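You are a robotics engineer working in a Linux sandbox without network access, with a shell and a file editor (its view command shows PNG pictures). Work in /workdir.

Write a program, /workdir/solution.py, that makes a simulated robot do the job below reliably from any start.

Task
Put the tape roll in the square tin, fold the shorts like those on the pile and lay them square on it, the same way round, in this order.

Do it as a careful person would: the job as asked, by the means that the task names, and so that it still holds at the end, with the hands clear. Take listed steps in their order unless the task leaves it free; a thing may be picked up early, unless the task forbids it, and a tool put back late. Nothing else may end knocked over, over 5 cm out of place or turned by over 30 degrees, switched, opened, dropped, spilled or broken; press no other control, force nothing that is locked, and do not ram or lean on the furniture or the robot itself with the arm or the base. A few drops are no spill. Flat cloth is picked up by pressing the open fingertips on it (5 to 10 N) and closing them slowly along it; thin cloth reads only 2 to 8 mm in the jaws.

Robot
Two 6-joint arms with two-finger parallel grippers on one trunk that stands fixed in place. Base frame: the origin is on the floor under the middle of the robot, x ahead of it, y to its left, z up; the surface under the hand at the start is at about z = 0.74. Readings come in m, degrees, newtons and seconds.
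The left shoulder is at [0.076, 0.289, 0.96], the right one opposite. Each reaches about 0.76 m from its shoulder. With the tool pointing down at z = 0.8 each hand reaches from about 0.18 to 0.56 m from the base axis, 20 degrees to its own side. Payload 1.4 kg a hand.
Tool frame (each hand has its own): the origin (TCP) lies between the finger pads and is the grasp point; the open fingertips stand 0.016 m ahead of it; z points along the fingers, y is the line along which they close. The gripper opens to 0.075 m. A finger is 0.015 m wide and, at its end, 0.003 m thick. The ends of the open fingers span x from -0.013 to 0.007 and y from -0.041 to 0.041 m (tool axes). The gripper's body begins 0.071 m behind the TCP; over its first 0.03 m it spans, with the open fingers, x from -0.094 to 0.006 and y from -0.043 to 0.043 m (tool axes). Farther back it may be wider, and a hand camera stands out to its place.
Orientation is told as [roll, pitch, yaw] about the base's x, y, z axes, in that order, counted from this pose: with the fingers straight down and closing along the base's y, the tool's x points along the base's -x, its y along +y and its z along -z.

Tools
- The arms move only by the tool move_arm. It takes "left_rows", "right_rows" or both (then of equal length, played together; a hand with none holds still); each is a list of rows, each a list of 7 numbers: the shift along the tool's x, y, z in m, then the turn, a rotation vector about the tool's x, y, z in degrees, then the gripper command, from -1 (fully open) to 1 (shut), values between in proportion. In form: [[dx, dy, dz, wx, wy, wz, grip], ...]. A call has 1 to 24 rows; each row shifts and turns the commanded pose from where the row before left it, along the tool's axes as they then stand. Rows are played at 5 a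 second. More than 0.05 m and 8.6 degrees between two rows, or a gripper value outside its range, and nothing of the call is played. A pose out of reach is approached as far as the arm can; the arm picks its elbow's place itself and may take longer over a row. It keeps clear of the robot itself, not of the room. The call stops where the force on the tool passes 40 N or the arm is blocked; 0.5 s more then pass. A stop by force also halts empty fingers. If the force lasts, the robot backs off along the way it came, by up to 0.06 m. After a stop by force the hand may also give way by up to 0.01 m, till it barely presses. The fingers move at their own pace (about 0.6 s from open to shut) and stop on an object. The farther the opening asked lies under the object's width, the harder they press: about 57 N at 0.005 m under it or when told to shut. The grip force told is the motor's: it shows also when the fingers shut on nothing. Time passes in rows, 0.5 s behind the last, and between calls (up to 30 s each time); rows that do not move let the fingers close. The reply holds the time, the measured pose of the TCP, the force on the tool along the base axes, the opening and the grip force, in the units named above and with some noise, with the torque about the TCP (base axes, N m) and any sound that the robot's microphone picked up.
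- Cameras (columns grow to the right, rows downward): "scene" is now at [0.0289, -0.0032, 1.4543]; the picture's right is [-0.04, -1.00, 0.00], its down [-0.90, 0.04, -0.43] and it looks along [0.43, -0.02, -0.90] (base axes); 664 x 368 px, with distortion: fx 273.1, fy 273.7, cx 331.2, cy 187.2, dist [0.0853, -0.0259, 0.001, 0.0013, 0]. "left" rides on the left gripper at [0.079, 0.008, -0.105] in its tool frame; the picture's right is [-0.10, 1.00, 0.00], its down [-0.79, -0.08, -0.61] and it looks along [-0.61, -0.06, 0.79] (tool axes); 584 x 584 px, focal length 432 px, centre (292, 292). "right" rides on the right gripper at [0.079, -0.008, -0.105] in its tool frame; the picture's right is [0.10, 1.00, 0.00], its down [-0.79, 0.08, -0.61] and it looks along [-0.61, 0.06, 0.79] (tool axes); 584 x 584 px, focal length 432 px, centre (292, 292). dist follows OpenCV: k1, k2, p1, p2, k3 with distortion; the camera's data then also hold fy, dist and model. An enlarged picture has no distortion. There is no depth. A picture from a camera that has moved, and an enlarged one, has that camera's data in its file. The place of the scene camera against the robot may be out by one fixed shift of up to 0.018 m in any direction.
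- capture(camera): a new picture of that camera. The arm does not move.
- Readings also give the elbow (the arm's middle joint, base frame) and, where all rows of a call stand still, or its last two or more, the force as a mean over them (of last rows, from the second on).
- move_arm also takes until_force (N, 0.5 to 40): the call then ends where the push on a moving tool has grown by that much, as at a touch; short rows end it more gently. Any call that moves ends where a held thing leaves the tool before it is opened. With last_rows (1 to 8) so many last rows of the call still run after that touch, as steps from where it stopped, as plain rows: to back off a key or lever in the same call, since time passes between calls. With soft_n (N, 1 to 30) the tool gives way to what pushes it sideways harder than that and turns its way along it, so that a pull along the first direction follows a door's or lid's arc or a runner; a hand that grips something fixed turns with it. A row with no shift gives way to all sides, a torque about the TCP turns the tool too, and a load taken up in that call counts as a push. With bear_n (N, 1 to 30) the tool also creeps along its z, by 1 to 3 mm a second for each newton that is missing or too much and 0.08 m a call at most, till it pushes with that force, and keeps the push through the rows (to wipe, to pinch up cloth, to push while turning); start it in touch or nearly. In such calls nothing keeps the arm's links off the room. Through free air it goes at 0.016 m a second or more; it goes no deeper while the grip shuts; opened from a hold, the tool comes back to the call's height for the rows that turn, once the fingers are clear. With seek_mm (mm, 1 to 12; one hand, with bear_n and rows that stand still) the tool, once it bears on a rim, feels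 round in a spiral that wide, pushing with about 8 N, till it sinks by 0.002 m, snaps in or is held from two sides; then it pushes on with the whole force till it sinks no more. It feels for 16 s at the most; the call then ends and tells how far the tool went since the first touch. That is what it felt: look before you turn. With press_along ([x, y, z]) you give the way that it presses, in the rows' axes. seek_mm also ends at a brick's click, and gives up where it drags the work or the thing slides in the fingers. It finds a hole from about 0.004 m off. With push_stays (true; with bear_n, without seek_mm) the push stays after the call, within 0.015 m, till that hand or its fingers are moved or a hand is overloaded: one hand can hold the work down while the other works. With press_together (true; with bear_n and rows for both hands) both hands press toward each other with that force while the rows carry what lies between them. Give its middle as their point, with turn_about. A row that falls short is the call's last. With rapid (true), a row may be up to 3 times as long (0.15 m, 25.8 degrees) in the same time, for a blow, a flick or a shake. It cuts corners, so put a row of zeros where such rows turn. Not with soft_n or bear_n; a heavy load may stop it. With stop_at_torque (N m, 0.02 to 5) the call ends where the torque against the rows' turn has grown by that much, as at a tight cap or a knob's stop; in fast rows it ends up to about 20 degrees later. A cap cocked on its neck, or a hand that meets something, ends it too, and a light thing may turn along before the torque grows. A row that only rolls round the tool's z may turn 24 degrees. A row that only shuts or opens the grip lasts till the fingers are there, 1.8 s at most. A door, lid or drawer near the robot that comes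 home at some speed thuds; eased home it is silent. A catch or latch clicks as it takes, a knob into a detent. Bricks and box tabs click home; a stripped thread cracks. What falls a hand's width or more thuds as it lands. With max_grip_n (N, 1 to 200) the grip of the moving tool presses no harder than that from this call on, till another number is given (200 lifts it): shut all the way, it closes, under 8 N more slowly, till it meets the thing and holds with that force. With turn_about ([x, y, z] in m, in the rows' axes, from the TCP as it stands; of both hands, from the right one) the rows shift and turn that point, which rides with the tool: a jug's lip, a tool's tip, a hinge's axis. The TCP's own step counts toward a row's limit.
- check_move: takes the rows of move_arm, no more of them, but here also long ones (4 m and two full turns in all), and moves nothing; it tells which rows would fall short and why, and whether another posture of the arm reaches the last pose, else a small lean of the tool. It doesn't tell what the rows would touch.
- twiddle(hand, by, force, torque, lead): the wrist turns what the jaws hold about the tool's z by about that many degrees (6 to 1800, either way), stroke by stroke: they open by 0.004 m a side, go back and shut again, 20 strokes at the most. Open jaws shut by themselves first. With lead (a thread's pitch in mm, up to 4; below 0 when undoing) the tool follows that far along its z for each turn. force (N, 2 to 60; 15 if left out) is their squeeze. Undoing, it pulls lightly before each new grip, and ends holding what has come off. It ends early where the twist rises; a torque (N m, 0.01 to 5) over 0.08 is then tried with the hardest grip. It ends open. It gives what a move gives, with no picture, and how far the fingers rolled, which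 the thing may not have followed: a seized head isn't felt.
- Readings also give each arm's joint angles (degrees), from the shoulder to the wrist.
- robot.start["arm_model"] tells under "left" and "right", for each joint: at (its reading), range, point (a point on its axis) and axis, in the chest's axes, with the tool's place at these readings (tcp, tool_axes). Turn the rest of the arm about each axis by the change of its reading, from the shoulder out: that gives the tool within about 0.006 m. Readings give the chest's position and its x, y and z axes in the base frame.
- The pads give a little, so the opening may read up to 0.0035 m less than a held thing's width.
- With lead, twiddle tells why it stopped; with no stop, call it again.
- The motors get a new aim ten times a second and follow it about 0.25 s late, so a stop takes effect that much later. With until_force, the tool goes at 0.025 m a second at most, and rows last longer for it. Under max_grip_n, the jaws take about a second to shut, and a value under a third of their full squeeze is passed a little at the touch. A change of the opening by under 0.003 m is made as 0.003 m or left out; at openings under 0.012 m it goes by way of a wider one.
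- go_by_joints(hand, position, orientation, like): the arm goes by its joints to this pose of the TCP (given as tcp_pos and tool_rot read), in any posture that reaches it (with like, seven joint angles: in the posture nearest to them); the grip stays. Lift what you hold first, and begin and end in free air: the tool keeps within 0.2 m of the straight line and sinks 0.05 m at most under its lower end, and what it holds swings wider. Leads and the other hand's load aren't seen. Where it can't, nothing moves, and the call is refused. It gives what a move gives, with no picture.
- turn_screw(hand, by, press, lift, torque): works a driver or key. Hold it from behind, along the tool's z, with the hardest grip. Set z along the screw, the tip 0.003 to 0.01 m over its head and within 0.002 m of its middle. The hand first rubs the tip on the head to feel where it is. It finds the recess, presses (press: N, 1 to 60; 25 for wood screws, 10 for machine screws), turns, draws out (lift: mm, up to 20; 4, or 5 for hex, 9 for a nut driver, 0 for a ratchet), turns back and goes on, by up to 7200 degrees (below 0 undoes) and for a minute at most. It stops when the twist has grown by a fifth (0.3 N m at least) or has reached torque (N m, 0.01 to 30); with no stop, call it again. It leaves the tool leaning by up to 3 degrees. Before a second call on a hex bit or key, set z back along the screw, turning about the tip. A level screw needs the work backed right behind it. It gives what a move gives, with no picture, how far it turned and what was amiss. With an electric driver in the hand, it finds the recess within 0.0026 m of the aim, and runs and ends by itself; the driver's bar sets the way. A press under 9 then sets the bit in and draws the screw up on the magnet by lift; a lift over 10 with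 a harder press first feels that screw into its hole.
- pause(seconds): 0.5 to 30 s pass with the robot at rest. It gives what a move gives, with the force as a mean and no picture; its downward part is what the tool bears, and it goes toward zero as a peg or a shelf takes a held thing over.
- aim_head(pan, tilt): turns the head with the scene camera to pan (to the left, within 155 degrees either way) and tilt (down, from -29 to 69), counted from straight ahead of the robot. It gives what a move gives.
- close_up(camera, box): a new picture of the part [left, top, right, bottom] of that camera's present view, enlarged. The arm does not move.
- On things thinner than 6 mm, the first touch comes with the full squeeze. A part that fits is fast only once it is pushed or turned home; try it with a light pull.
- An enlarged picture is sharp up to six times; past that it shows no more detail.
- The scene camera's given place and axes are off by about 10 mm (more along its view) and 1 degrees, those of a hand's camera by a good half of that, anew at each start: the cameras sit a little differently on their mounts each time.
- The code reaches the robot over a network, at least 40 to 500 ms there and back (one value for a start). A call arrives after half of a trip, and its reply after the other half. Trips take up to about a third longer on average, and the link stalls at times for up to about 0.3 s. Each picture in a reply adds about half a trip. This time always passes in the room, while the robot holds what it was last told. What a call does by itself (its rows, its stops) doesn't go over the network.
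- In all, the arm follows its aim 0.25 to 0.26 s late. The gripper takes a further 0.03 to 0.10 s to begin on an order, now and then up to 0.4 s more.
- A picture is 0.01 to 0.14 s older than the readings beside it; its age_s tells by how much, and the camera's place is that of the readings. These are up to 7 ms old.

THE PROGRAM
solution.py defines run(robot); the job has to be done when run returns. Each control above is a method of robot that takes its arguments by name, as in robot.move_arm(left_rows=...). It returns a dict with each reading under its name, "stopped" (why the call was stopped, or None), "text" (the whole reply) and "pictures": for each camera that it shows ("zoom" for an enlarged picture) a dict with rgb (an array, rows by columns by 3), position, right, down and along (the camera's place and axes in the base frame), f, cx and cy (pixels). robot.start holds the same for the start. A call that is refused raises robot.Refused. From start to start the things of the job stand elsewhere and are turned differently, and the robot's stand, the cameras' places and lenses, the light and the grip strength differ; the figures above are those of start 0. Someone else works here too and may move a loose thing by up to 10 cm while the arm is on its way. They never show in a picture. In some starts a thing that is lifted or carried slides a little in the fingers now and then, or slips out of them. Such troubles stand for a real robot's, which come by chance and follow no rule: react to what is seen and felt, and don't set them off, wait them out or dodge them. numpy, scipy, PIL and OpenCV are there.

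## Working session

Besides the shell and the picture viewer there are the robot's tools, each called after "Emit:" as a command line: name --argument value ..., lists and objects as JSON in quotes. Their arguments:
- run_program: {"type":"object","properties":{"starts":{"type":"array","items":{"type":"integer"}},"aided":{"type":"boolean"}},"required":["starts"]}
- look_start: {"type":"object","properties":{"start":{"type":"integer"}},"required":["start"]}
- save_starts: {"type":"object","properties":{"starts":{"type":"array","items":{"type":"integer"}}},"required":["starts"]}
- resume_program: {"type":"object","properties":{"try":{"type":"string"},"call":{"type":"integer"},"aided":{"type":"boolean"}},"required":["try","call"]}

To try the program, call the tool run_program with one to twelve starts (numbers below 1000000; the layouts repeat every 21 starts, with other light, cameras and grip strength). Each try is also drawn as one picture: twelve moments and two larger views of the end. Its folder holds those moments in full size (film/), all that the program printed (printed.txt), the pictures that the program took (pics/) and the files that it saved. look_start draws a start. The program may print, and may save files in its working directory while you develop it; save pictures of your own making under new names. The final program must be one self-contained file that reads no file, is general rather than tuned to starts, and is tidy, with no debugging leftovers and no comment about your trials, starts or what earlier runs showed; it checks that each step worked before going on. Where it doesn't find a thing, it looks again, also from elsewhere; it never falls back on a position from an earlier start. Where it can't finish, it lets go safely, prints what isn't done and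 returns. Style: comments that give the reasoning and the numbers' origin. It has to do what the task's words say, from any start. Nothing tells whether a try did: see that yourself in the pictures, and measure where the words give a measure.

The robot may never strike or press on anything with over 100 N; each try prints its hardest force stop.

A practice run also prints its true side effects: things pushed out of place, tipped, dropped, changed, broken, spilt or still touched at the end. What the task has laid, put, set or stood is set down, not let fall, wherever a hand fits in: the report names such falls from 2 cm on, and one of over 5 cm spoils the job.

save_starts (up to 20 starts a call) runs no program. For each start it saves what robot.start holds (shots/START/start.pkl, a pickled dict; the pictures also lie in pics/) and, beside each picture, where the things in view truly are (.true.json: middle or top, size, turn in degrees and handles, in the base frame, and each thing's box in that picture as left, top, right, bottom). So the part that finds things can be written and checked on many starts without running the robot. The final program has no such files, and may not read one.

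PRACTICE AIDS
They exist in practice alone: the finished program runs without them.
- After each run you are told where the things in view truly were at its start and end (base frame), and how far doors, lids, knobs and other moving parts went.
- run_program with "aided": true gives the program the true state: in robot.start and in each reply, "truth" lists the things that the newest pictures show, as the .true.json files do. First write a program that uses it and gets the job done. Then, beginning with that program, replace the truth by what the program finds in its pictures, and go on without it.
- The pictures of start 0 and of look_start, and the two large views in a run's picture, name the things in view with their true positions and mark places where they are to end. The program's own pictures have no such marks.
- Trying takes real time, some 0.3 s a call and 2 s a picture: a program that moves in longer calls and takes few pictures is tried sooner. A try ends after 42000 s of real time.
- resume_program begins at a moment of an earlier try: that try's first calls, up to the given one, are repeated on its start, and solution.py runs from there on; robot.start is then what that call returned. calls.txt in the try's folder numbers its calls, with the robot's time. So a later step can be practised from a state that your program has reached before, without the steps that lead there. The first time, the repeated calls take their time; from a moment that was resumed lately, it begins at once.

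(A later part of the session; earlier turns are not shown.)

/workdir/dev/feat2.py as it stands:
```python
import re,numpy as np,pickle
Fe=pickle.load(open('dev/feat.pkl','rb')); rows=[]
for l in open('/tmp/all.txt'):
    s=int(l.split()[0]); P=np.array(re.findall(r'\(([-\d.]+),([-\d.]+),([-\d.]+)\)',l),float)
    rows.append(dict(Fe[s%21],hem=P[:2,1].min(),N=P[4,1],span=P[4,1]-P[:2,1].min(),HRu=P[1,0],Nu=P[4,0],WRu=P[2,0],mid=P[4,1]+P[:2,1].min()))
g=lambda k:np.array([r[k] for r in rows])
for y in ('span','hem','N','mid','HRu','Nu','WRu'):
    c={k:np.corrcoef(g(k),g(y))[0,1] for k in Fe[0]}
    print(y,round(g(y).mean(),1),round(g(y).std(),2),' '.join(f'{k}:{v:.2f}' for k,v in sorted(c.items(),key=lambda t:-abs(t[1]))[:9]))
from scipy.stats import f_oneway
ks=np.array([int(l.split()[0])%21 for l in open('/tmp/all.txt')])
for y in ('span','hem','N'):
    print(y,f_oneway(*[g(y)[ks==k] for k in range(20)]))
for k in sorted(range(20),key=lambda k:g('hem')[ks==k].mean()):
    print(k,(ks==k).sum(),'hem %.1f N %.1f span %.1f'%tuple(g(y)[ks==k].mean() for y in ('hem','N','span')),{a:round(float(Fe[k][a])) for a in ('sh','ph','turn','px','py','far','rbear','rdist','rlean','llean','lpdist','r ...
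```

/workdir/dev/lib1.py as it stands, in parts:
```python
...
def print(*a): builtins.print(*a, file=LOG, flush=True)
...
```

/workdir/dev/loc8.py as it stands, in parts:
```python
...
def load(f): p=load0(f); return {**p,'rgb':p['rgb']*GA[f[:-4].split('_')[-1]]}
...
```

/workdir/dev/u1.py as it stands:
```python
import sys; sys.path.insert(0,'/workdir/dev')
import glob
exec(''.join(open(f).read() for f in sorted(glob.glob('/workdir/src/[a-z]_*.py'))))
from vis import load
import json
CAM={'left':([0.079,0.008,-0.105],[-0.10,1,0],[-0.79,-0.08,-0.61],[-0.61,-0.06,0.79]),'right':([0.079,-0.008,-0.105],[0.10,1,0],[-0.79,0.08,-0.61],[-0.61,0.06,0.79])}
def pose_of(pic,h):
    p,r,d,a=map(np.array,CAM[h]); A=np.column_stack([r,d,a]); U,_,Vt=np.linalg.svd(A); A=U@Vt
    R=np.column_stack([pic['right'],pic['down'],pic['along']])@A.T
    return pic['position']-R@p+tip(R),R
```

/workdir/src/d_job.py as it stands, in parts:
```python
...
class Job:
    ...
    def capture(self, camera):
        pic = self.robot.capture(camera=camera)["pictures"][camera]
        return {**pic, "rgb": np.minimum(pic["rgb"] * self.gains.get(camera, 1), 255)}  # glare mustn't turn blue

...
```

```bash
cd /workdir && cat src/a_geometry.py | head -75; grep -nE "open\(|pickle|truth|imwrite|start [0-9]|trial|TODO" solution.py; python -m pyflakes solution.py 2>&1 | head
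```

```text
"""Put the tape roll in the tin, fold the shorts and lay them on the pile.

The shorts on the pile are folded twice: one leg over the other, then the legs
under the seat, so that the waistband shows on top at the far side. The left
hand makes the first fold in one stroke. For the second, both hands pinch up
the fold line and lift it, so that seat and legs hang side by side. They swing
them out to land flat across the pile's far edge, and draw them back into place.

The scene camera gives the layout. It and the arms' readings are each out by
centimetres, so before every contact the hand's own camera tells where the
fingertips really are against the thing to be touched.

Lengths are in m, angles in degrees, places in the base frame. A pose is
(point, R): the middle of the fingertips' lower edge and the tool's axes.
"""
import re
from contextlib import suppress
from itertools import chain, pairwise, product

import cv2
import numpy as np
from scipy.ndimage import map_coordinates
from scipy.optimize import least_squares
from scipy.spatial import cKDTree
from scipy.spatial.transform import Rotation

TABLE = 0.74  # the height of its top
OPEN = 0.075  # the jaws' full opening
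Z = np.array([0.0, 0.0, 1.0])
DOWN = np.diag([-1.0, 1.0, -1.0])  # the tool's axes at roll, pitch and yaw 0
SIDE = {"left": 1.0, "right": -1.0}


class Failed(Exception):
    """A step could not be done; the text says why."""


def first(choices, what):
    """The first of the ways to reach something."""
    for choice in choices:
        return choice
    raise Failed(f"{what} is out of reach")


# ------------------------------------------------------------------ geometry

def norm(v):
    return np.linalg.norm(v, axis=-1)


def at(point, z):
    return np.array([point[0], point[1], z], float)


def axes(heading):
    """The level unit vectors along a heading and to the left of it."""
    c, s = np.cos(np.radians(heading)), np.sin(np.radians(heading))
    return np.array([c, s, 0.0]), np.array([-s, c, 0.0])


def heading_of(v):
    return np.degrees(np.arctan2(v[1], v[0]))


def rot(axis, degrees):
    return Rotation.from_rotvec(np.asarray(axis) / norm(axis) * degrees, degrees=True).as_matrix()


def turn_between(A, B):
    """The rotation vector from axes A to axes B, in A's axes."""
    return Rotation.from_matrix(A.T @ B).as_rotvec(degrees=True)


def slerp(A, B, t):
    return A @ Rotation.from_rotvec(t * turn_between(A, B), degrees=True).as_matrix()
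python3.13: No module named pyflakes
```

Emit:
run_program --starts '[461,462,463,464,465,466,467,468,469,470,471,472]'

```text
start 461: the program ran to its end; ended at 142 s after 97 calls; force stops 0; side effects: none; picture: runs/112_start461/film.png
truly, at the start (base frame, m): tape roll middle [0.303, -0.216, 0.749], turned -4.0 degrees; tin top [0.279, -0.384, 0.744], turned -95.0 degrees; blue work shorts middle [0.449, 0.164, 0.743], its own corners (two of the hem, then the upper outer ends) [[0.238, 0.5, 0.747], [0.185, -0.132, 0.746], [0.673, -0.054, 0.747], [0.705, 0.338, 0.751]], the middle of its top edge [0.69, 0.144, 0.742], 100% lying open; folded work shorts middle [0.55, -0.309, 0.764], turned -92.0 degrees; square tin middle [0.279, -0.384, 0.755], turned -95.0 degrees; folded work shorts middle [0.542, -0.321, 0.748], turned -94.0 degrees
truly, at the end (base frame, m): tape roll middle [0.279, -0.382, 0.753], turned -6.0 degrees; tin top [0.279, -0.384, 0.744], turned -95.0 degrees; blue work shorts middle [0.53, -0.291, 0.781], its own corners (two of the hem, then the upper outer ends) [[0.608, -0.463, 0.77], [0.612, -0.476, 0.779], [0.689, -0.327, 0.775], [0.662, -0.343, 0.786]], the middle of its top edge [0.66, -0.15, 0.795], 31% lying open; square tin middle [0.279, -0.384, 0.755], turned -95.0 degrees

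start 462: the program ran to its end; ended at 139 s after 94 calls; force stops 0; side effects: none; picture: runs/112_start462/film.png
truly, at the start (base frame, m): tape roll middle [0.384, -0.188, 0.749], turned -75.0 degrees; tin top [0.383, -0.368, 0.744], turned -93.0 degrees; blue work shorts middle [0.534, 0.186, 0.743], its own corners (two of the hem, then the upper outer ends) [[0.312, 0.514, 0.747], [0.281, -0.119, 0.746], [0.765, -0.025, 0.747], [0.784, 0.368, 0.751]], the middle of its top edge [0.776, 0.174, 0.742], 100% lying open; square tin middle [0.383, -0.368, 0.755], turned -93.0 degrees; folded work shorts middle [0.675, -0.322, 0.764], turned -88.0 degrees; folded work shorts middle [0.669, -0.332, 0.748], turned -90.0 degrees
truly, at the end (base frame, m): tape roll middle [0.385, -0.368, 0.753], turned -142.0 degrees; tin top [0.383, -0.368, 0.744], turned -93.0 degrees; blue work shorts middle [0.654, -0.291, 0.781], its own corners (two of the hem, then the upper outer ends) [[0.715, -0.476, 0.773], [0.735, -0.478, 0.777], [0.814, -0.334, 0.774], [0.796, -0.329, 0.791]], the middle of its top edge [0.788, -0.143, 0.787], 32% lying open; square tin middle [0.383, -0.368, 0.755], turned -93.0 degrees

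start 463: the program ran to its end; ended at 131 s after 82 calls; force stops 0; side effects: none; picture: runs/112_start463/film.png
truly, at the start (base frame, m): tape roll middle [0.308, -0.116, 0.749], turned 5.0 degrees; tin top [0.36, -0.309, 0.744], turned -92.0 degrees; blue work shorts middle [0.507, 0.245, 0.743], its own corners (two of the hem, then the upper outer ends) [[0.283, 0.572, 0.747], [0.255, -0.061, 0.746], [0.74, 0.036, 0.747], [0.756, 0.429, 0.751]], the middle of its top edge [0.749, 0.234, 0.742], 100% lying open; square tin middle [0.36, -0.309, 0.755], turned -92.0 degrees; folded work shorts middle [0.621, -0.23, 0.764], turned -90.0 degrees; folded work shorts middle [0.614, -0.242, 0.748], turned -93.0 degrees
truly, at the end (base frame, m): tape roll middle [0.356, -0.317, 0.753], turned -6.0 degrees; tin top [0.36, -0.309, 0.744], turned -92.0 degrees; blue work shorts middle [0.602, -0.209, 0.781], its own corners (two of the hem, then the upper outer ends) [[0.673, -0.378, 0.773], [0.692, -0.374, 0.777], [0.751, -0.274, 0.776], [0.733, -0.269, 0.792]], the middle of its top edge [0.745, -0.085, 0.792], 31% lying open; square tin middle [0.36, -0.309, 0.755], turned -92.0 degrees

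start 464: the program ran to its end; ended at 162 s after 89 calls; force stops 0; side effects: none; picture: runs/112_start464/film.png
truly, at the start (base frame, m): tape roll middle [0.365, -0.108, 0.749], turned -81.0 degrees; tin top [0.263, -0.305, 0.744], turned -103.0 degrees; blue work shorts middle [0.507, 0.214, 0.743], its own corners (two of the hem, then the upper outer ends) [[0.345, 0.576, 0.747], [0.205, -0.043, 0.746], [0.699, -0.033, 0.747], [0.785, 0.351, 0.751]], the middle of its top edge [0.743, 0.161, 0.742], 100% lying open; square tin middle [0.263, -0.305, 0.755], turned -103.0 degrees; folded work shorts middle [0.55, -0.284, 0.764], turned -90.0 degrees; folded work shorts middle [0.546, -0.289, 0.748], turned -93.0 degrees
truly, at the end (base frame, m): tape roll middle [0.264, -0.313, 0.753], turned -125.0 degrees; tin top [0.263, -0.305, 0.744], turned -103.0 degrees; blue work shorts middle [0.527, -0.265, 0.781], its own corners (two of the hem, then the upper outer ends) [[0.589, -0.437, 0.775], [0.6, -0.443, 0.788], [0.689, -0.314, 0.776], [0.663, -0.321, 0.789]], the middle of its top edge [0.671, -0.13, 0.792], 32% lying open; front end shield middle [0.24, -0.864, 0.754], turned -103.0 degrees; square tin middle [0.263, -0.305, 0.755], turned -103.0 degrees; blue fan middle [0.375, -0.856, 0.748], turned -103.0 degrees; wound fan stator middle [0.215, -0.975, 0.763], turned -103.0 degrees

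start 465: the program ran to its end; ended at 155 s after 87 calls; force stops 0; side effects: none; picture: runs/112_start465/film.png
truly, at the start (base frame, m): tape roll middle [0.3, -0.24, 0.749], turned 80.0 degrees; tin top [0.298, -0.38, 0.744], turned -93.0 degrees; blue work shorts middle [0.451, 0.173, 0.743], its own corners (two of the hem, then the upper outer ends) [[0.231, 0.503, 0.747], [0.197, -0.131, 0.746], [0.682, -0.038, 0.747], [0.703, 0.354, 0.751]], the middle of its top edge [0.693, 0.16, 0.742], 100% lying open; square tin middle [0.298, -0.38, 0.755], turned -93.0 degrees; folded work shorts middle [0.597, -0.317, 0.764], turned -87.0 degrees; folded work shorts middle [0.592, -0.326, 0.748], turned -89.0 degrees
truly, at the end (base frame, m): tape roll middle [0.303, -0.379, 0.753], turned 3.0 degrees; tin top [0.298, -0.379, 0.744], turned -93.0 degrees; blue work shorts middle [0.578, -0.293, 0.782], its own corners (two of the hem, then the upper outer ends) [[0.673, -0.421, 0.773], [0.692, -0.444, 0.784], [0.732, -0.34, 0.775], [0.706, -0.362, 0.784]], the middle of its top edge [0.713, -0.17, 0.798], 30% lying open; square tin middle [0.298, -0.379, 0.755], turned -93.0 degrees

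start 466: the program ran to its end; ended at 157 s after 108 calls; force stops 0; side effects: none; picture: runs/112_start466/film.png
truly, at the start (base frame, m): tape roll middle [0.391, -0.119, 0.749], turned 75.0 degrees; tin top [0.367, -0.285, 0.744], turned -93.0 degrees; blue work shorts middle [0.524, 0.266, 0.743], its own corners (two of the hem, then the upper outer ends) [[0.306, 0.597, 0.747], [0.267, -0.036, 0.746], [0.753, 0.053, 0.747], [0.777, 0.446, 0.751]], the middle of its top edge [0.766, 0.251, 0.742], 100% lying open; square tin middle [0.367, -0.285, 0.755], turned -93.0 degrees; folded work shorts middle [0.665, -0.221, 0.764], turned -102.0 degrees; folded work shorts middle [0.658, -0.224, 0.748], turned -104.0 degrees
truly, at the end (base frame, m): tape roll middle [0.366, -0.289, 0.753], turned 84.0 degrees; tin top [0.367, -0.285, 0.744], turned -93.0 degrees; blue work shorts middle [0.652, -0.196, 0.782], its own corners (two of the hem, then the upper outer ends) [[0.687, -0.367, 0.774], [0.71, -0.374, 0.779], [0.795, -0.287, 0.776], [0.764, -0.286, 0.792]], the middle of its top edge [0.822, -0.102, 0.793], 31% lying open

start 467: the program ran to its end; ended at 148 s after 91 calls; force stops 0; side effects: none; picture: runs/112_start467/film.png
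truly, at the start (base frame, m): tape roll middle [0.34, -0.171, 0.749], turned -3.0 degrees; tin top [0.303, -0.283, 0.744], turned -93.0 degrees; blue work shorts middle [0.451, 0.271, 0.743], its own corners (two of the hem, then the upper outer ends) [[0.228, 0.599, 0.747], [0.199, -0.035, 0.746], [0.683, 0.062, 0.747], [0.701, 0.454, 0.751]], the middle of its top edge [0.693, 0.26, 0.742], 100% lying open; square tin middle [0.303, -0.283, 0.755], turned -93.0 degrees
truly, at the end (base frame, m): tape roll middle [0.304, -0.287, 0.753], turned -45.0 degrees; tin top [0.303, -0.283, 0.744], turned -93.0 degrees; blue work shorts middle [0.57, -0.204, 0.781], its own corners (two of the hem, then the upper outer ends) [[0.612, -0.369, 0.773], [0.632, -0.382, 0.788], [0.698, -0.307, 0.776], [0.684, -0.292, 0.79]], the middle of its top edge [0.742, -0.116, 0.787], 31% lying open; front end shield middle [0.378, -0.837, 0.754], turned -93.0 degrees; square tin middle [0.303, -0.283, 0.755], turned -93.0 degrees

start 468: the program ran to its end; ended at 155 s after 91 calls; force stops 0; side effects: none; picture: runs/112_start468/film.png
truly, at the start (base frame, m): tape roll middle [0.341, -0.273, 0.749], turned 86.0 degrees; tin top [0.435, -0.395, 0.744], turned -88.0 degrees; blue work shorts middle [0.534, 0.17, 0.743], its own corners (two of the hem, then the upper outer ends) [[0.283, 0.477, 0.747], [0.31, -0.157, 0.746], [0.784, -0.018, 0.747], [0.767, 0.375, 0.751]], the middle of its top edge [0.776, 0.18, 0.742], 100% lying open; square tin middle [0.435, -0.395, 0.755], turned -88.0 degrees; folded work shorts middle [0.683, -0.323, 0.764], turned -74.0 degrees; folded work shorts middle [0.68, -0.328, 0.748], turned -77.0 degrees
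truly, at the end (base frame, m): tape roll middle [0.441, -0.397, 0.753], turned 66.0 degrees; tin top [0.435, -0.395, 0.744], turned -88.0 degrees; blue work shorts middle [0.659, -0.308, 0.781], its own corners (two of the hem, then the upper outer ends) [[0.738, -0.428, 0.773], [0.777, -0.463, 0.77], [0.834, -0.293, 0.773], [0.807, -0.299, 0.789]], the middle of its top edge [0.744, -0.127, 0.791], 32% lying open; square tin middle [0.435, -0.395, 0.755], turned -88.0 degrees

start 469: the program ran to its end; ended at 141 s after 87 calls; force stops 0; side effects: none; picture: runs/112_start469/film.png
truly, at the start (base frame, m): tape roll middle [0.437, -0.116, 0.749], turned -74.0 degrees; tin top [0.491, -0.24, 0.744], turned -80.0 degrees; blue work shorts middle [0.512, 0.333, 0.743], its own corners (two of the hem, then the upper outer ends) [[0.22, 0.602, 0.747], [0.334, -0.022, 0.746], [0.785, 0.181, 0.747], [0.713, 0.568, 0.751]], the middle of its top edge [0.749, 0.376, 0.742], 100% lying open; square tin middle [0.491, -0.24, 0.755], turned -80.0 degrees
truly, at the end (base frame, m): tape roll middle [0.493, -0.244, 0.753], turned -78.0 degrees; tin top [0.491, -0.24, 0.744], turned -80.0 degrees; blue work shorts middle [0.702, -0.112, 0.782], its own corners (two of the hem, then the upper outer ends) [[0.78, -0.282, 0.773], [0.813, -0.269, 0.782], [0.865, -0.144, 0.776], [0.847, -0.141, 0.792]], the middle of its top edge [0.821, 0.046, 0.786], 32% lying open

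start 470: the program ran to its end; ended at 148 s after 98 calls; force stops 0; side effects: none; picture: runs/112_start470/film.png
truly, at the start (base frame, m): tape roll middle [0.397, -0.055, 0.749], turned 12.0 degrees; tin top [0.491, -0.241, 0.744], turned -76.0 degrees; blue work shorts middle [0.477, 0.333, 0.743], its own corners (two of the hem, then the upper outer ends) [[0.17, 0.584, 0.747], [0.322, -0.032, 0.746], [0.759, 0.198, 0.747], [0.665, 0.579, 0.751]], the middle of its top edge [0.712, 0.39, 0.742], 100% lying open; square tin middle [0.491, -0.241, 0.755], turned -76.0 degrees
truly, at the end (base frame, m): tape roll middle [0.495, -0.24, 0.753], turned -23.0 degrees; tin top [0.491, -0.241, 0.744], turned -76.0 degrees; blue work shorts middle [0.728, -0.073, 0.781], its own corners (two of the hem, then the upper outer ends) [[0.823, -0.237, 0.766], [0.832, -0.24, 0.781], [0.893, -0.082, 0.774], [0.875, -0.087, 0.789]], the middle of its top edge [0.836, 0.097, 0.794], 32% lying open

start 471: the program ran to its end; ended at 189 s after 97 calls; force stops 0; side effects: none; picture: runs/112_start471/film.png
truly, at the start (base frame, m): tape roll middle [0.24, -0.218, 0.749], turned -34.0 degrees; tin top [0.25, -0.324, 0.744], turned -3.0 degrees; blue work shorts middle [0.425, 0.165, 0.743], its own corners (two of the hem, then the upper outer ends) [[0.2, 0.491, 0.747], [0.174, -0.143, 0.746], [0.658, -0.043, 0.747], [0.673, 0.35, 0.751]], the middle of its top edge [0.666, 0.155, 0.742], 100% lying open; square tin middle [0.25, -0.324, 0.755], turned -3.0 degrees; folded work shorts middle [0.508, -0.34, 0.764], turned -79.0 degrees; folded work shorts middle [0.504, -0.345, 0.748], turned -81.0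 degrees
truly, at the end (base frame, m): tape roll middle [0.255, -0.324, 0.753], turned -80.0 degrees; tin top [0.25, -0.324, 0.744], turned -3.0 degrees; blue work shorts middle [0.484, -0.327, 0.782], its own corners (two of the hem, then the upper outer ends) [[0.575, -0.481, 0.775], [0.597, -0.476, 0.778], [0.647, -0.365, 0.776], [0.628, -0.355, 0.792]], the middle of its top edge [0.606, -0.171, 0.782], 31% lying open; square tin middle [0.25, -0.324, 0.755], turned -3.0 degrees

start 472: the program ran to its end; ended at 173 s after 90 calls; force stops 0; side effects: none; picture: runs/112_start472/film.png
truly, at the start (base frame, m): tape roll middle [0.368, -0.15, 0.749], turned -148.0 degrees; tin top [0.363, -0.29, 0.744], turned -92.0 degrees; blue work shorts middle [0.509, 0.264, 0.743], its own corners (two of the hem, then the upper outer ends) [[0.284, 0.591, 0.747], [0.258, -0.043, 0.746], [0.742, 0.056, 0.747], [0.757, 0.449, 0.751]], the middle of its top edge [0.75, 0.254, 0.742], 100% lying open; square tin middle [0.363, -0.29, 0.755], turned -92.0 degrees; folded work shorts middle [0.617, -0.246, 0.764], turned -84.0 degrees; folded work shorts middle [0.612, -0.254, 0.748], turned -86.0 degrees
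truly, at the end (base frame, m): tape roll middle [0.362, -0.292, 0.753], turned -130.0 degrees; tin top [0.363, -0.29, 0.744], turned -92.0 degrees; blue work shorts middle [0.597, -0.235, 0.782], its own corners (two of the hem, then the upper outer ends) [[0.687, -0.379, 0.774], [0.705, -0.388, 0.785], [0.761, -0.253, 0.774], [0.74, -0.273, 0.787]], the middle of its top edge [0.711, -0.087, 0.799], 31% lying open; square tin middle [0.363, -0.29, 0.755], turned -92.0 degrees
```

```bash
cd /workdir && cat > dev/end_112.txt <<'EOF'
461 [[0.608, -0.463, 0.77], [0.612, -0.476, 0.779], [0.689, -0.327, 0.775], [0.662, -0.343, 0.786],[0.66, -0.15, 0.795]]
462 [[0.715, -0.476, 0.773], [0.735, -0.478, 0.777], [0.814, -0.334, 0.774], [0.796, -0.329, 0.791],[0.788, -0.143, 0.787]]
463 [[0.673, -0.378, 0.773], [0.692, -0.374, 0.777], [0.751, -0.274, 0.776], [0.733, -0.269, 0.792],[0.745, -0.085, 0.792]]
464 [[0.589, -0.437, 0.775], [0.6, -0.443, 0.788], [0.689, -0.314, 0.776], [0.663, -0.321, 0.789],[0.671, -0.13, 0.792]]
465 [[0.673, -0.421, 0.773], [0.692, -0.444, 0.784], [0.732, -0.34, 0.775], [0.706, -0.362, 0.784],[0.713, -0.17, 0.798]]
466 [[0.687, -0.367, 0.774], [0.71, -0.374, 0.779], [0.795, -0.287, 0.776], [0.764, -0.286, 0.792],[0.822, -0.102, 0.793]]
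467 [[0.612, -0.369, 0.773], [0.632, -0.382, 0.788], [0.698, -0.307, 0.776], [0.684, -0.292, 0.79],[0.742, -0.116, 0.787]]
468 [[0.738, -0.428, 0.773], [0.777, -0.463, 0.77], [0.834, -0.293, 0.773], [0.807, -0.299, 0.789],[0.744, -0.127, 0.791]]
469 [[0.78, -0.282, 0.773], [0.813, -0.269, 0.782], [0.865, -0.144, 0.776], [0.847, -0.141, 0.792],[0.821, 0.046, 0.786]]
470 [[0.823, -0.237, 0.766], [0.832, -0.24, 0.781], [0.893, -0.082, 0.774], [0.875, -0.087, 0.789],[0.836, 0.097, 0.794]]
471 [[0.575, -0.481, 0.775], [0.597, -0.476, 0.778], [0.647, -0.365, 0.776], [0.628, -0.355, 0.792],[0.606, -0.171, 0.782]]
472 [[0.687, -0.379, 0.774], [0.705, -0.388, 0.785], [0.761, -0.253, 0.774], [0.74, -0.273, 0.787],[0.711, -0.087, 0.799]]
EOF
python dev/final.py 112 465 466 468 | grep -v layout; cat runs/112_start*/printed.txt; python dev/piles.py 112 -1 4 0.001
```

```text
461 out past the pile (cm): right 0.6  far 0.1  waist left 0.4
462 out past the pile (cm): right -0.1  far -0.1  waist left 1.6
463 out past the pile (cm): right -1.0  far -0.9  waist left -1.4
464 out past the pile (cm): right 0.1  far -0.0  waist left -0.5
465 out past the pile (cm): right -2.7  far -0.5  waist left -1.8
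466 out past the pile (cm): right -1.8  far 0.2  waist left -0.9
467 out past the pile (cm): right -2.0  far -0.5  waist left -1.3
468 out past the pile (cm): right 0.2  far 1.4  waist left 1.3
469 out past the pile (cm): right -0.7  far -0.7  waist left 0.4
470 out past the pile (cm): right 1.0  far 0.4  waist left 0.0
471 out past the pile (cm): right -0.8  far -0.7  waist left -1.0
472 out past the pile (cm): right -0.8  far 0.3  waist left -1.0
```

View /workdir/m0.png

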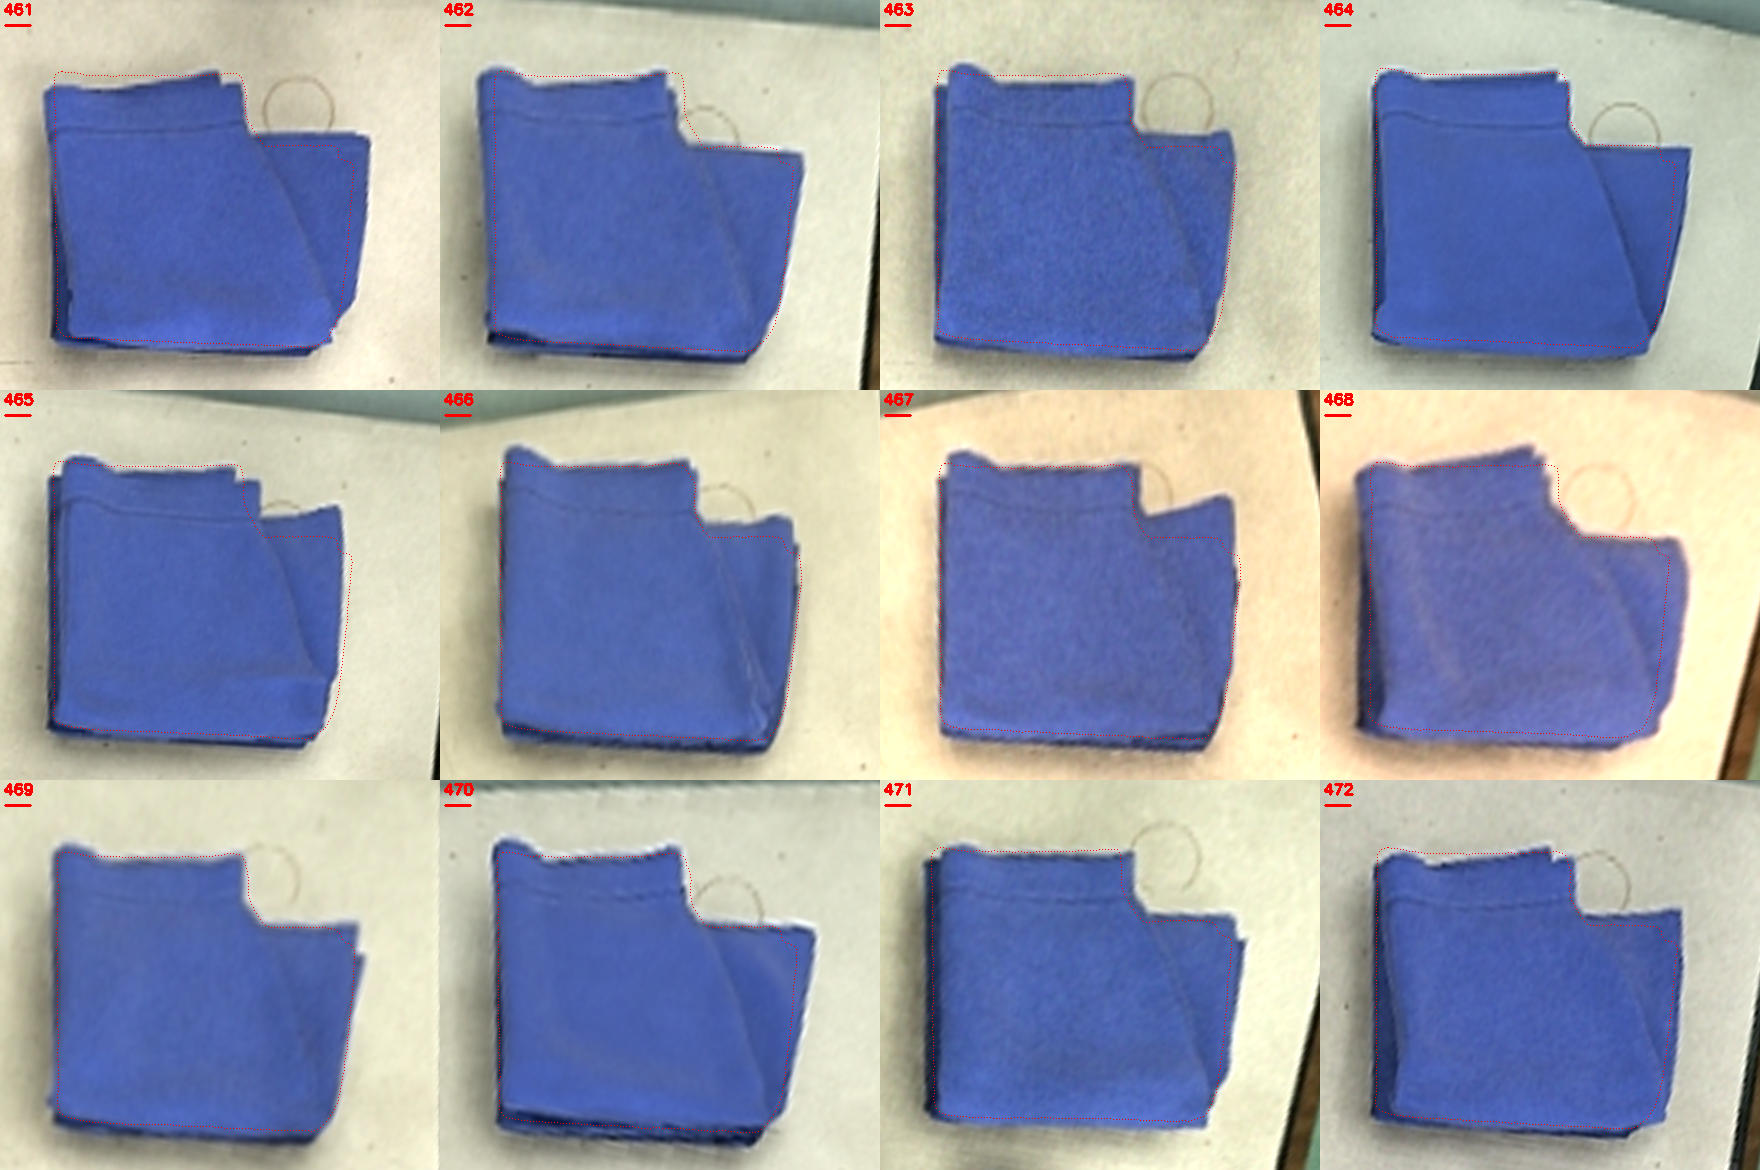

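View /workdir/m1.png

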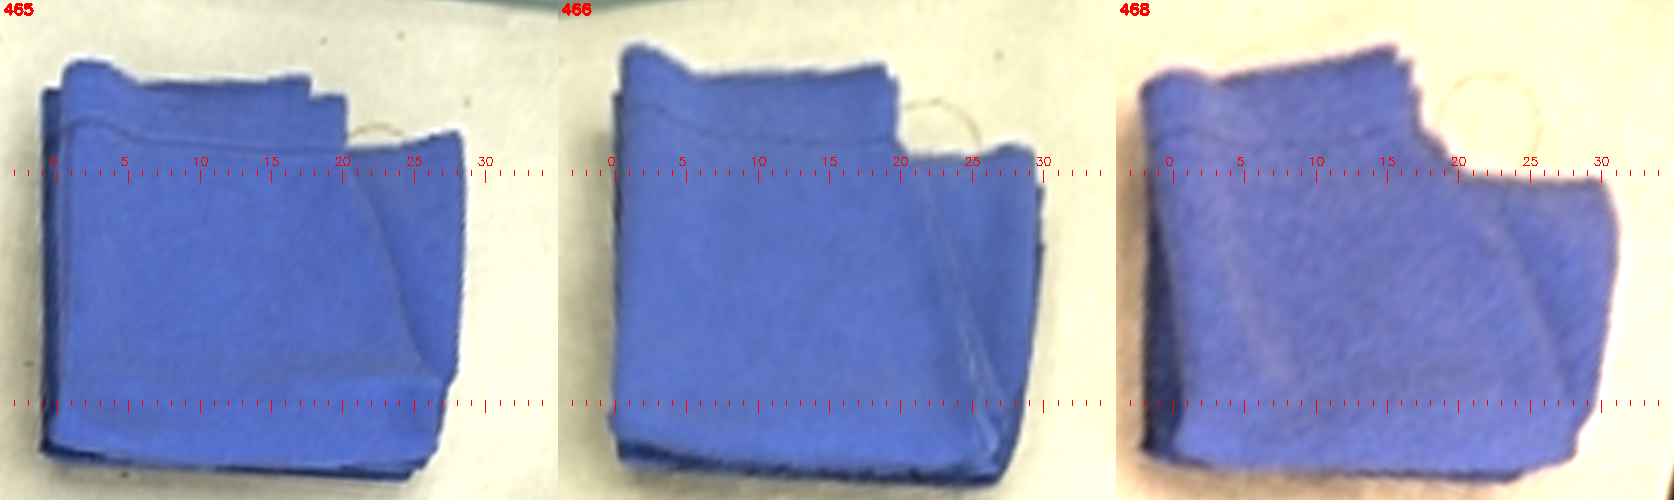

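```bash
cd /workdir && cat dev/feat3.py | cut -c1-220 | head -30; cat dev/e6.py | cut -c1-200 | head -50; cat dev/build.py; ls runs/112_start465/film | head -20
```

```text
import io,contextlib
with contextlib.redirect_stdout(io.StringIO()): exec(open('dev/feat2.py').read())
from itertools import combinations
names=[k for k in Fe[0] if g(k).std()>0.3]
for y in ('hem','span','mid'):
  Y=g(y)
  for n in (1,2,3):
    res=[]
    for c in combinations(names,n):
        X=np.c_[np.ones(len(Y)),np.transpose([g(k) for k in c])]; e=np.zeros(len(Y))
        for k in range(20):
            m=ks==k; e[m]=Y[m]-X[m]@np.linalg.lstsq(X[~m],Y[~m],rcond=None)[0]
        res.append((round(float(e.std()),2),c,np.linalg.lstsq(X,Y,rcond=None)[0][1:].round(3).tolist()))
    print(y,round(Y.std(),2),*sorted(res)[:3],sep='\n   ')
def pile_of(): return G.pile if G.k is not None else G.seen
def _taken(s, r): G.seen = r[0]; log("  lifted", widths())
wrap(Job, "take_up", _taken)
wrap(Job, "fold_in_half", lambda s, r: G.k is None or report("folded", G.shorts))
wrap(Job, "swing_down", lambda s, r, swing: log("landed", mm(G.seen.coordinates(swing[-1]["left"][0])), widths()))
def _mid(s, r, pile):
    log("  waist", r and round(r * 1000)); report("mid", pile_of())
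wrap(Job, "side_offset", _mid)
_check = Job.check_stack
def _c(s, pile):
    s.arms.park(); report("end", pile_of()); _check(s, pile)
Job.check_stack = _c
wrap(Job, "resight", lambda s, r, h, pile: log("at", h[0], mm([*pile.coordinates(at(r, 0)), r[2] - PILE_TOP])))
_notch = fringe
def fringe(*a):
    r = _notch(*a); log("notch", r); G.k is None or report("up", G.shorts); return r
"""build.py [experiment] : joins the parts into solution.py"""
import sys,glob,pickle
s=''.join(open(f).read() for f in sorted(glob.glob('/workdir/src/[a-z]_*.py')))
if len(sys.argv)>1:
    L=pickle.load(open('/workdir/dev/layouts.pkl','rb'))
    s+=open('/workdir/dev/hook.py').read().replace('@PILES@',str([[round(float(x),4) for x in (*L[k]['o'][:2],L[k]['ppsi'])] for k in range(20)]))+open(f'/workdir/dev/{sys.argv[1]}.py').read()
open('/workdir/solution.py','w').write(s)
00_0s.png
01_12s.png
02_17s.png
03_36s.png
04_48s.png
05_66s.png
06_80s.png
07_88s.png
08_105s.png
09_130s.png
10_139s.png
11_155s.png
```

```bash
cd /workdir && python - <<'EOF'
for t in '112_start465 111_start454 108_start425 108_start426 112_start467 110_start442 111_start451 110_start447 111_start459 112_start462 112_start468 110_start441'.split():
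    L=[l.split() for l in open(f'runs/{t}/calls.txt') if l[0].isdigit()]; T=[float(l[1]) for l in L]
    p=[i for i,l in enumerate(L) if l[3]=='pause'][1]
    print(t,[L[i-1][0] for i in range(p-22,p-2) if T[i]-T[i-1]>5.0],L[p][0])
EOF
cat > solution.py <<'EOF'
import pickle
def run(robot):
    out = {"scene": robot.capture(camera="scene")}
    out["zoom"] = robot.close_up(camera="scene", box=[220, 120, 440, 260])
    for h in ("left", "right"):
        out[h] = robot.capture(camera=h)
    pickle.dump(out, open("out.pkl", "wb"))
    raise SystemExit(1)
EOF
```

```text
112_start465 ['65'] 72
111_start454 ['70'] 77
108_start425 ['65'] 71
108_start426 ['73'] 80
112_start467 ['70'] 76
110_start442 ['62'] 68
111_start451 ['70'] 76
110_start447 ['72'] 79
111_start459 ['70'] 76
112_start462 ['72'] 79
112_start468 ['69'] 76
110_start441 ['76'] 83
```

Emit:
resume_program --try "112_start465" --call 65

```text
start 465: the program crashed; ended at 117 s after 4 calls; force stops 0; side effects: ws shorts is still touched; picture: runs/113_start465/film.png
truly, at the start (base frame, m): tape roll middle [0.3, -0.24, 0.749], turned 80.0 degrees; tin top [0.298, -0.38, 0.744], turned -93.0 degrees; blue work shorts middle [0.451, 0.173, 0.743], its own corners (two of the hem, then the upper outer ends) [[0.231, 0.503, 0.747], [0.197, -0.131, 0.746], [0.682, -0.038, 0.747], [0.703, 0.354, 0.751]], the middle of its top edge [0.693, 0.16, 0.742], 100% lying open; square tin middle [0.298, -0.38, 0.755], turned -93.0 degrees; folded work shorts middle [0.597, -0.317, 0.764], turned -87.0 degrees; folded work shorts middle [0.592, -0.326, 0.748], turned -89.0 degrees
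truly, at the end (base frame, m): tape roll middle [0.303, -0.379, 0.753], turned 3.0 degrees; tin top [0.298, -0.379, 0.744], turned -93.0 degrees; blue work shorts middle [0.44, 0.03, 0.745], its own corners (two of the hem, then the upper outer ends) [[0.194, -0.133, 0.757], [0.197, -0.132, 0.742], [0.682, -0.038, 0.744], [0.673, -0.033, 0.753]], the middle of its top edge [0.687, 0.147, 0.765], 51% lying open; folded work shorts middle [0.597, -0.317, 0.764], turned -87.0 degrees; folded work shorts middle [0.592, -0.326, 0.748], turned -89.0 degrees; square tin middle [0.298, -0.379, 0.755], turned -93.0 degrees
```

Emit:
resume_program --try "111_start451" --call 70

```text
start 451: the program crashed; ended at 108 s after 4 calls; force stops 0; side effects: ws shorts is still touched; picture: runs/114_start451/film.png
truly, at the start (base frame, m): tape roll middle [0.368, -0.15, 0.749], turned -148.0 degrees; tin top [0.363, -0.29, 0.744], turned -92.0 degrees; blue work shorts middle [0.509, 0.264, 0.743], its own corners (two of the hem, then the upper outer ends) [[0.284, 0.591, 0.747], [0.258, -0.043, 0.746], [0.742, 0.056, 0.747], [0.757, 0.449, 0.751]], the middle of its top edge [0.75, 0.254, 0.742], 100% lying open; square tin middle [0.363, -0.29, 0.755], turned -92.0 degrees
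truly, at the end (base frame, m): tape roll middle [0.363, -0.29, 0.753], turned -134.0 degrees; blue work shorts middle [0.5, 0.128, 0.745], its own corners (two of the hem, then the upper outer ends) [[0.26, -0.034, 0.764], [0.259, -0.043, 0.742], [0.74, 0.061, 0.746], [0.734, 0.077, 0.751]], the middle of its top edge [0.744, 0.254, 0.756], 51% lying open; folded work shorts middle [0.617, -0.246, 0.764], turned -84.0 degrees; folded work shorts middle [0.612, -0.254, 0.748], turned -86.0 degrees; square tin middle [0.363, -0.29, 0.755], turned -92.0 degrees
```

```bash
cd /workdir && cp solution.py dev/probe1.py && python dev/build.py && python - <<'EOF'
import pickle,glob,cv2,numpy as np
rows=[]
for d in sorted(glob.glob('runs/11[34]_*')):
    o=pickle.load(open(d+'/out.pkl','rb')); z=o['zoom']['pictures']['zoom']['rgb']; print(d,z.shape)
    rows.append(np.hstack([cv2.resize(z,(660,420))]+[cv2.resize(o[h]['pictures'][h]['rgb'],(420,420)) for h in ('left','right')]))
cv2.imwrite('m0.png',np.vstack(rows)[...,::-1])
EOF
```

```text
runs/113_start465 (370, 664, 3)
runs/114_start451 (370, 664, 3)
```

View /workdir/m0.png

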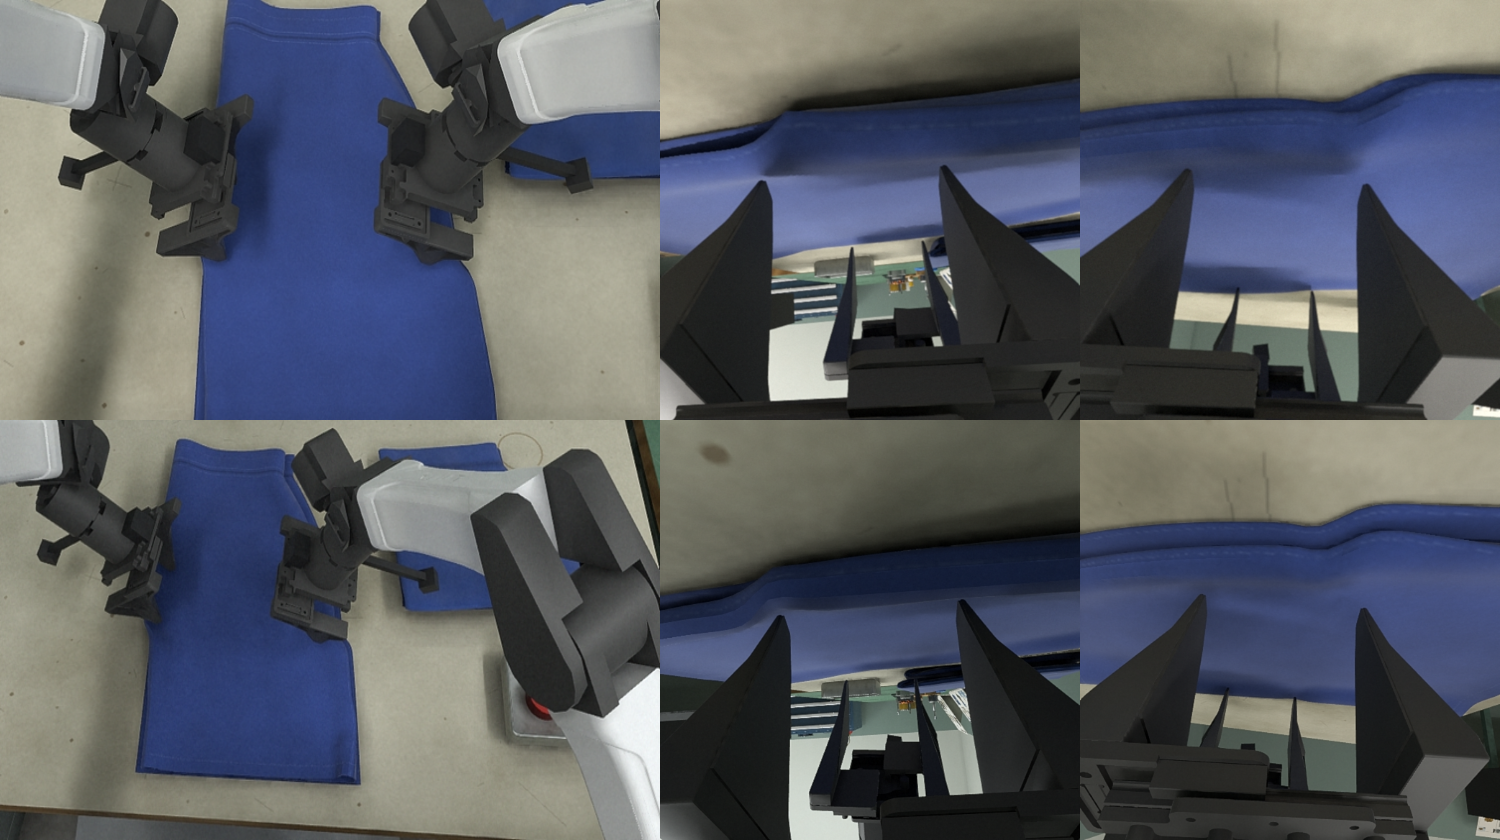

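```bash
cd /workdir && python - <<'EOF'
for t in '110_start444 112_start472 110_start438 110_start446'.split():
    L=[l.split() for l in open(f'runs/{t}/calls.txt') if l[0].isdigit()]; T=[float(l[1]) for l in L]
    p=[i for i,l in enumerate(L) if l[3]=='pause'][1]
    print(t,[L[i-1][0] for i in range(p-22,p-2) if T[i]-T[i-1]>5.0],L[p][0])
EOF
cat > solution.py <<'EOF'
import pickle
def run(robot):
    out = {h: robot.capture(camera=h) for h in ("left", "right")}
    out["start"] = robot.start
    pickle.dump(out, open("out.pkl", "wb"))
    raise SystemExit(1)
EOF
cp solution.py dev/probe1.py
```

```text
110_start444 ['61'] 68
112_start472 ['69'] 75
110_start438 ['66'] 72
110_start446 ['67'] 73
```

Emit:
resume_program --try "108_start426" --call 73

```text
start 426: the program crashed; ended at 105 s after 2 calls; force stops 0; side effects: none; picture: runs/115_start426/film.png
truly, at the start (base frame, m): tape roll middle [0.341, -0.273, 0.749], turned 86.0 degrees; tin top [0.435, -0.395, 0.744], turned -88.0 degrees; blue work shorts middle [0.534, 0.17, 0.743], its own corners (two of the hem, then the upper outer ends) [[0.283, 0.477, 0.747], [0.31, -0.157, 0.746], [0.784, -0.018, 0.747], [0.767, 0.375, 0.751]], the middle of its top edge [0.776, 0.18, 0.742], 100% lying open; square tin middle [0.435, -0.395, 0.755], turned -88.0 degrees; folded work shorts middle [0.683, -0.323, 0.764], turned -74.0 degrees; folded work shorts middle [0.68, -0.328, 0.748], turned -77.0 degrees
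truly, at the end (base frame, m): blue work shorts middle [0.534, 0.029, 0.745], its own corners (two of the hem, then the upper outer ends) [[0.297, -0.146, 0.759], [0.31, -0.158, 0.742], [0.784, -0.018, 0.744], [0.767, -0.02, 0.754]], the middle of its top edge [0.771, 0.163, 0.768], 51% lying open; folded work shorts middle [0.683, -0.323, 0.764], turned -74.0 degrees; folded work shorts middle [0.68, -0.328, 0.748], turned -77.0 degrees; square tin middle [0.435, -0.395, 0.755], turned -88.0 degrees
```

Emit:
resume_program --try "110_start447" --call 72

```text
start 447: the program crashed; ended at 130 s after 2 calls; force stops 0; side effects: ws shorts is still touched; picture: runs/116_start447/film.png
truly, at the start (base frame, m): tape roll middle [0.341, -0.273, 0.749], turned 86.0 degrees; tin top [0.435, -0.395, 0.744], turned -88.0 degrees; blue work shorts middle [0.534, 0.17, 0.743], its own corners (two of the hem, then the upper outer ends) [[0.283, 0.477, 0.747], [0.31, -0.157, 0.746], [0.784, -0.018, 0.747], [0.767, 0.375, 0.751]], the middle of its top edge [0.776, 0.18, 0.742], 100% lying open; square tin middle [0.435, -0.395, 0.755], turned -88.0 degrees
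truly, at the end (base frame, m): blue work shorts middle [0.538, 0.024, 0.745], its own corners (two of the hem, then the upper outer ends) [[0.31, -0.168, 0.754], [0.311, -0.161, 0.742], [0.784, -0.019, 0.743], [0.777, -0.017, 0.754]], the middle of its top edge [0.771, 0.165, 0.766], 51% lying open; folded work shorts middle [0.683, -0.323, 0.764], turned -74.0 degrees; folded work shorts middle [0.68, -0.328, 0.748], turned -77.0 degrees; square tin middle [0.435, -0.394, 0.755], turned -88.0 degrees
```

Emit:
resume_program --try "108_start425" --call 65

```text
start 425: the program crashed; ended at 130 s after 2 calls; force stops 0; side effects: ws shorts is still touched; picture: runs/117_start425/film.png
truly, at the start (base frame, m): tape roll middle [0.34, -0.171, 0.749], turned -3.0 degrees; tin top [0.303, -0.283, 0.744], turned -93.0 degrees; blue work shorts middle [0.451, 0.271, 0.743], its own corners (two of the hem, then the upper outer ends) [[0.228, 0.599, 0.747], [0.199, -0.035, 0.746], [0.683, 0.062, 0.747], [0.701, 0.454, 0.751]], the middle of its top edge [0.693, 0.26, 0.742], 100% lying open; square tin middle [0.303, -0.283, 0.755], turned -93.0 degrees; folded work shorts middle [0.58, -0.226, 0.764], turned -104.0 degrees; folded work shorts middle [0.576, -0.228, 0.748], turned -107.0 degrees
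truly, at the end (base frame, m): tape roll middle [0.3, -0.28, 0.753], turned -33.0 degrees; tin top [0.303, -0.283, 0.744], turned -93.0 degrees; blue work shorts middle [0.44, 0.134, 0.746], its own corners (two of the hem, then the upper outer ends) [[0.196, -0.017, 0.76], [0.201, -0.035, 0.742], [0.681, 0.065, 0.746], [0.672, 0.076, 0.756]], the middle of its top edge [0.687, 0.256, 0.758], 51% lying open; folded work shorts middle [0.58, -0.226, 0.764], turned -104.0 degrees; folded work shorts middle [0.576, -0.228, 0.748], turned -107.0 degrees; square tin middle [0.303, -0.283, 0.755], turned -93.0 degrees
```

Emit:
resume_program --try "111_start454" --call 70

```text
start 454: the program crashed; ended at 115 s after 2 calls; force stops 0; side effects: ws shorts is still touched; picture: runs/118_start454/film.png
truly, at the start (base frame, m): tape roll middle [0.353, -0.149, 0.749], turned -175.0 degrees; tin top [0.352, -0.365, 0.744], turned -85.0 degrees; blue work shorts middle [0.431, 0.203, 0.743], its own corners (two of the hem, then the upper outer ends) [[0.169, 0.501, 0.747], [0.219, -0.132, 0.746], [0.688, 0.024, 0.747], [0.656, 0.416, 0.751]], the middle of its top edge [0.672, 0.222, 0.742], 100% lying open; square tin middle [0.352, -0.365, 0.755], turned -85.0 degrees; folded work shorts middle [0.61, -0.281, 0.764], turned -69.0 degrees; folded work shorts middle [0.605, -0.285, 0.748], turned -72.0 degrees
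truly, at the end (base frame, m): tape roll middle [0.351, -0.369, 0.753], turned 156.0 degrees; blue work shorts middle [0.439, 0.057, 0.745], its own corners (two of the hem, then the upper outer ends) [[0.219, -0.146, 0.756], [0.221, -0.132, 0.741], [0.685, 0.027, 0.744], [0.677, 0.025, 0.75]], the middle of its top edge [0.667, 0.205, 0.766], 51% lying open; folded work shorts middle [0.61, -0.281, 0.764], turned -69.0 degrees; folded work shorts middle [0.605, -0.285, 0.748], turned -72.0 degrees; square tin middle [0.354, -0.366, 0.755], turned -86.0 degrees
```

Emit:
resume_program --try "111_start459" --call 70

```text
start 459: the program crashed; ended at 102 s after 2 calls; force stops 0; side effects: ws shorts is still touched; picture: runs/119_start459/film.png
truly, at the start (base frame, m): tape roll middle [0.376, -0.219, 0.749], turned -78.0 degrees; tin top [0.332, -0.359, 0.744], turned -91.0 degrees; blue work shorts middle [0.466, 0.198, 0.743], its own corners (two of the hem, then the upper outer ends) [[0.235, 0.52, 0.747], [0.222, -0.114, 0.746], [0.704, -0.005, 0.747], [0.711, 0.388, 0.751]], the middle of its top edge [0.708, 0.193, 0.742], 100% lying open; square tin middle [0.332, -0.359, 0.755], turned -91.0 degrees; folded work shorts middle [0.629, -0.282, 0.764], turned -83.0 degrees; folded work shorts middle [0.625, -0.29, 0.748], turned -85.0 degrees
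truly, at the end (base frame, m): tape roll middle [0.332, -0.363, 0.753], turned -61.0 degrees; tin top [0.332, -0.359, 0.744], turned -91.0 degrees; blue work shorts middle [0.458, 0.055, 0.747], its own corners (two of the hem, then the upper outer ends) [[0.224, -0.131, 0.751], [0.222, -0.115, 0.742], [0.703, -0.002, 0.745], [0.689, 0.018, 0.754]], the middle of its top edge [0.697, 0.18, 0.773], 51% lying open; folded work shorts middle [0.629, -0.282, 0.764], turned -83.0 degrees; folded work shorts middle [0.625, -0.29, 0.748], turned -85.0 degrees; square tin middle [0.332, -0.359, 0.755], turned -91.0 degrees
```

Emit:
resume_program --try "112_start462" --call 72

```text
start 462: the program crashed; ended at 102 s after 2 calls; force stops 0; side effects: ws shorts is still touched; picture: runs/120_start462/film.png
truly, at the start (base frame, m): tape roll middle [0.384, -0.188, 0.749], turned -75.0 degrees; tin top [0.383, -0.368, 0.744], turned -93.0 degrees; blue work shorts middle [0.534, 0.186, 0.743], its own corners (two of the hem, then the upper outer ends) [[0.312, 0.514, 0.747], [0.281, -0.119, 0.746], [0.765, -0.025, 0.747], [0.784, 0.368, 0.751]], the middle of its top edge [0.776, 0.174, 0.742], 100% lying open; square tin middle [0.383, -0.368, 0.755], turned -93.0 degrees; folded work shorts middle [0.675, -0.322, 0.764], turned -88.0 degrees; folded work shorts middle [0.669, -0.332, 0.748], turned -90.0 degrees
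truly, at the end (base frame, m): tape roll middle [0.385, -0.368, 0.753], turned -142.0 degrees; blue work shorts middle [0.524, 0.048, 0.745], its own corners (two of the hem, then the upper outer ends) [[0.29, -0.114, 0.76], [0.281, -0.121, 0.742], [0.765, -0.023, 0.745], [0.757, -0.007, 0.754]], the middle of its top edge [0.769, 0.171, 0.757], 51% lying open; folded work shorts middle [0.675, -0.322, 0.764], turned -88.0 degrees; folded work shorts middle [0.669, -0.332, 0.748], turned -90.0 degrees; square tin middle [0.383, -0.368, 0.755], turned -93.0 degrees
```

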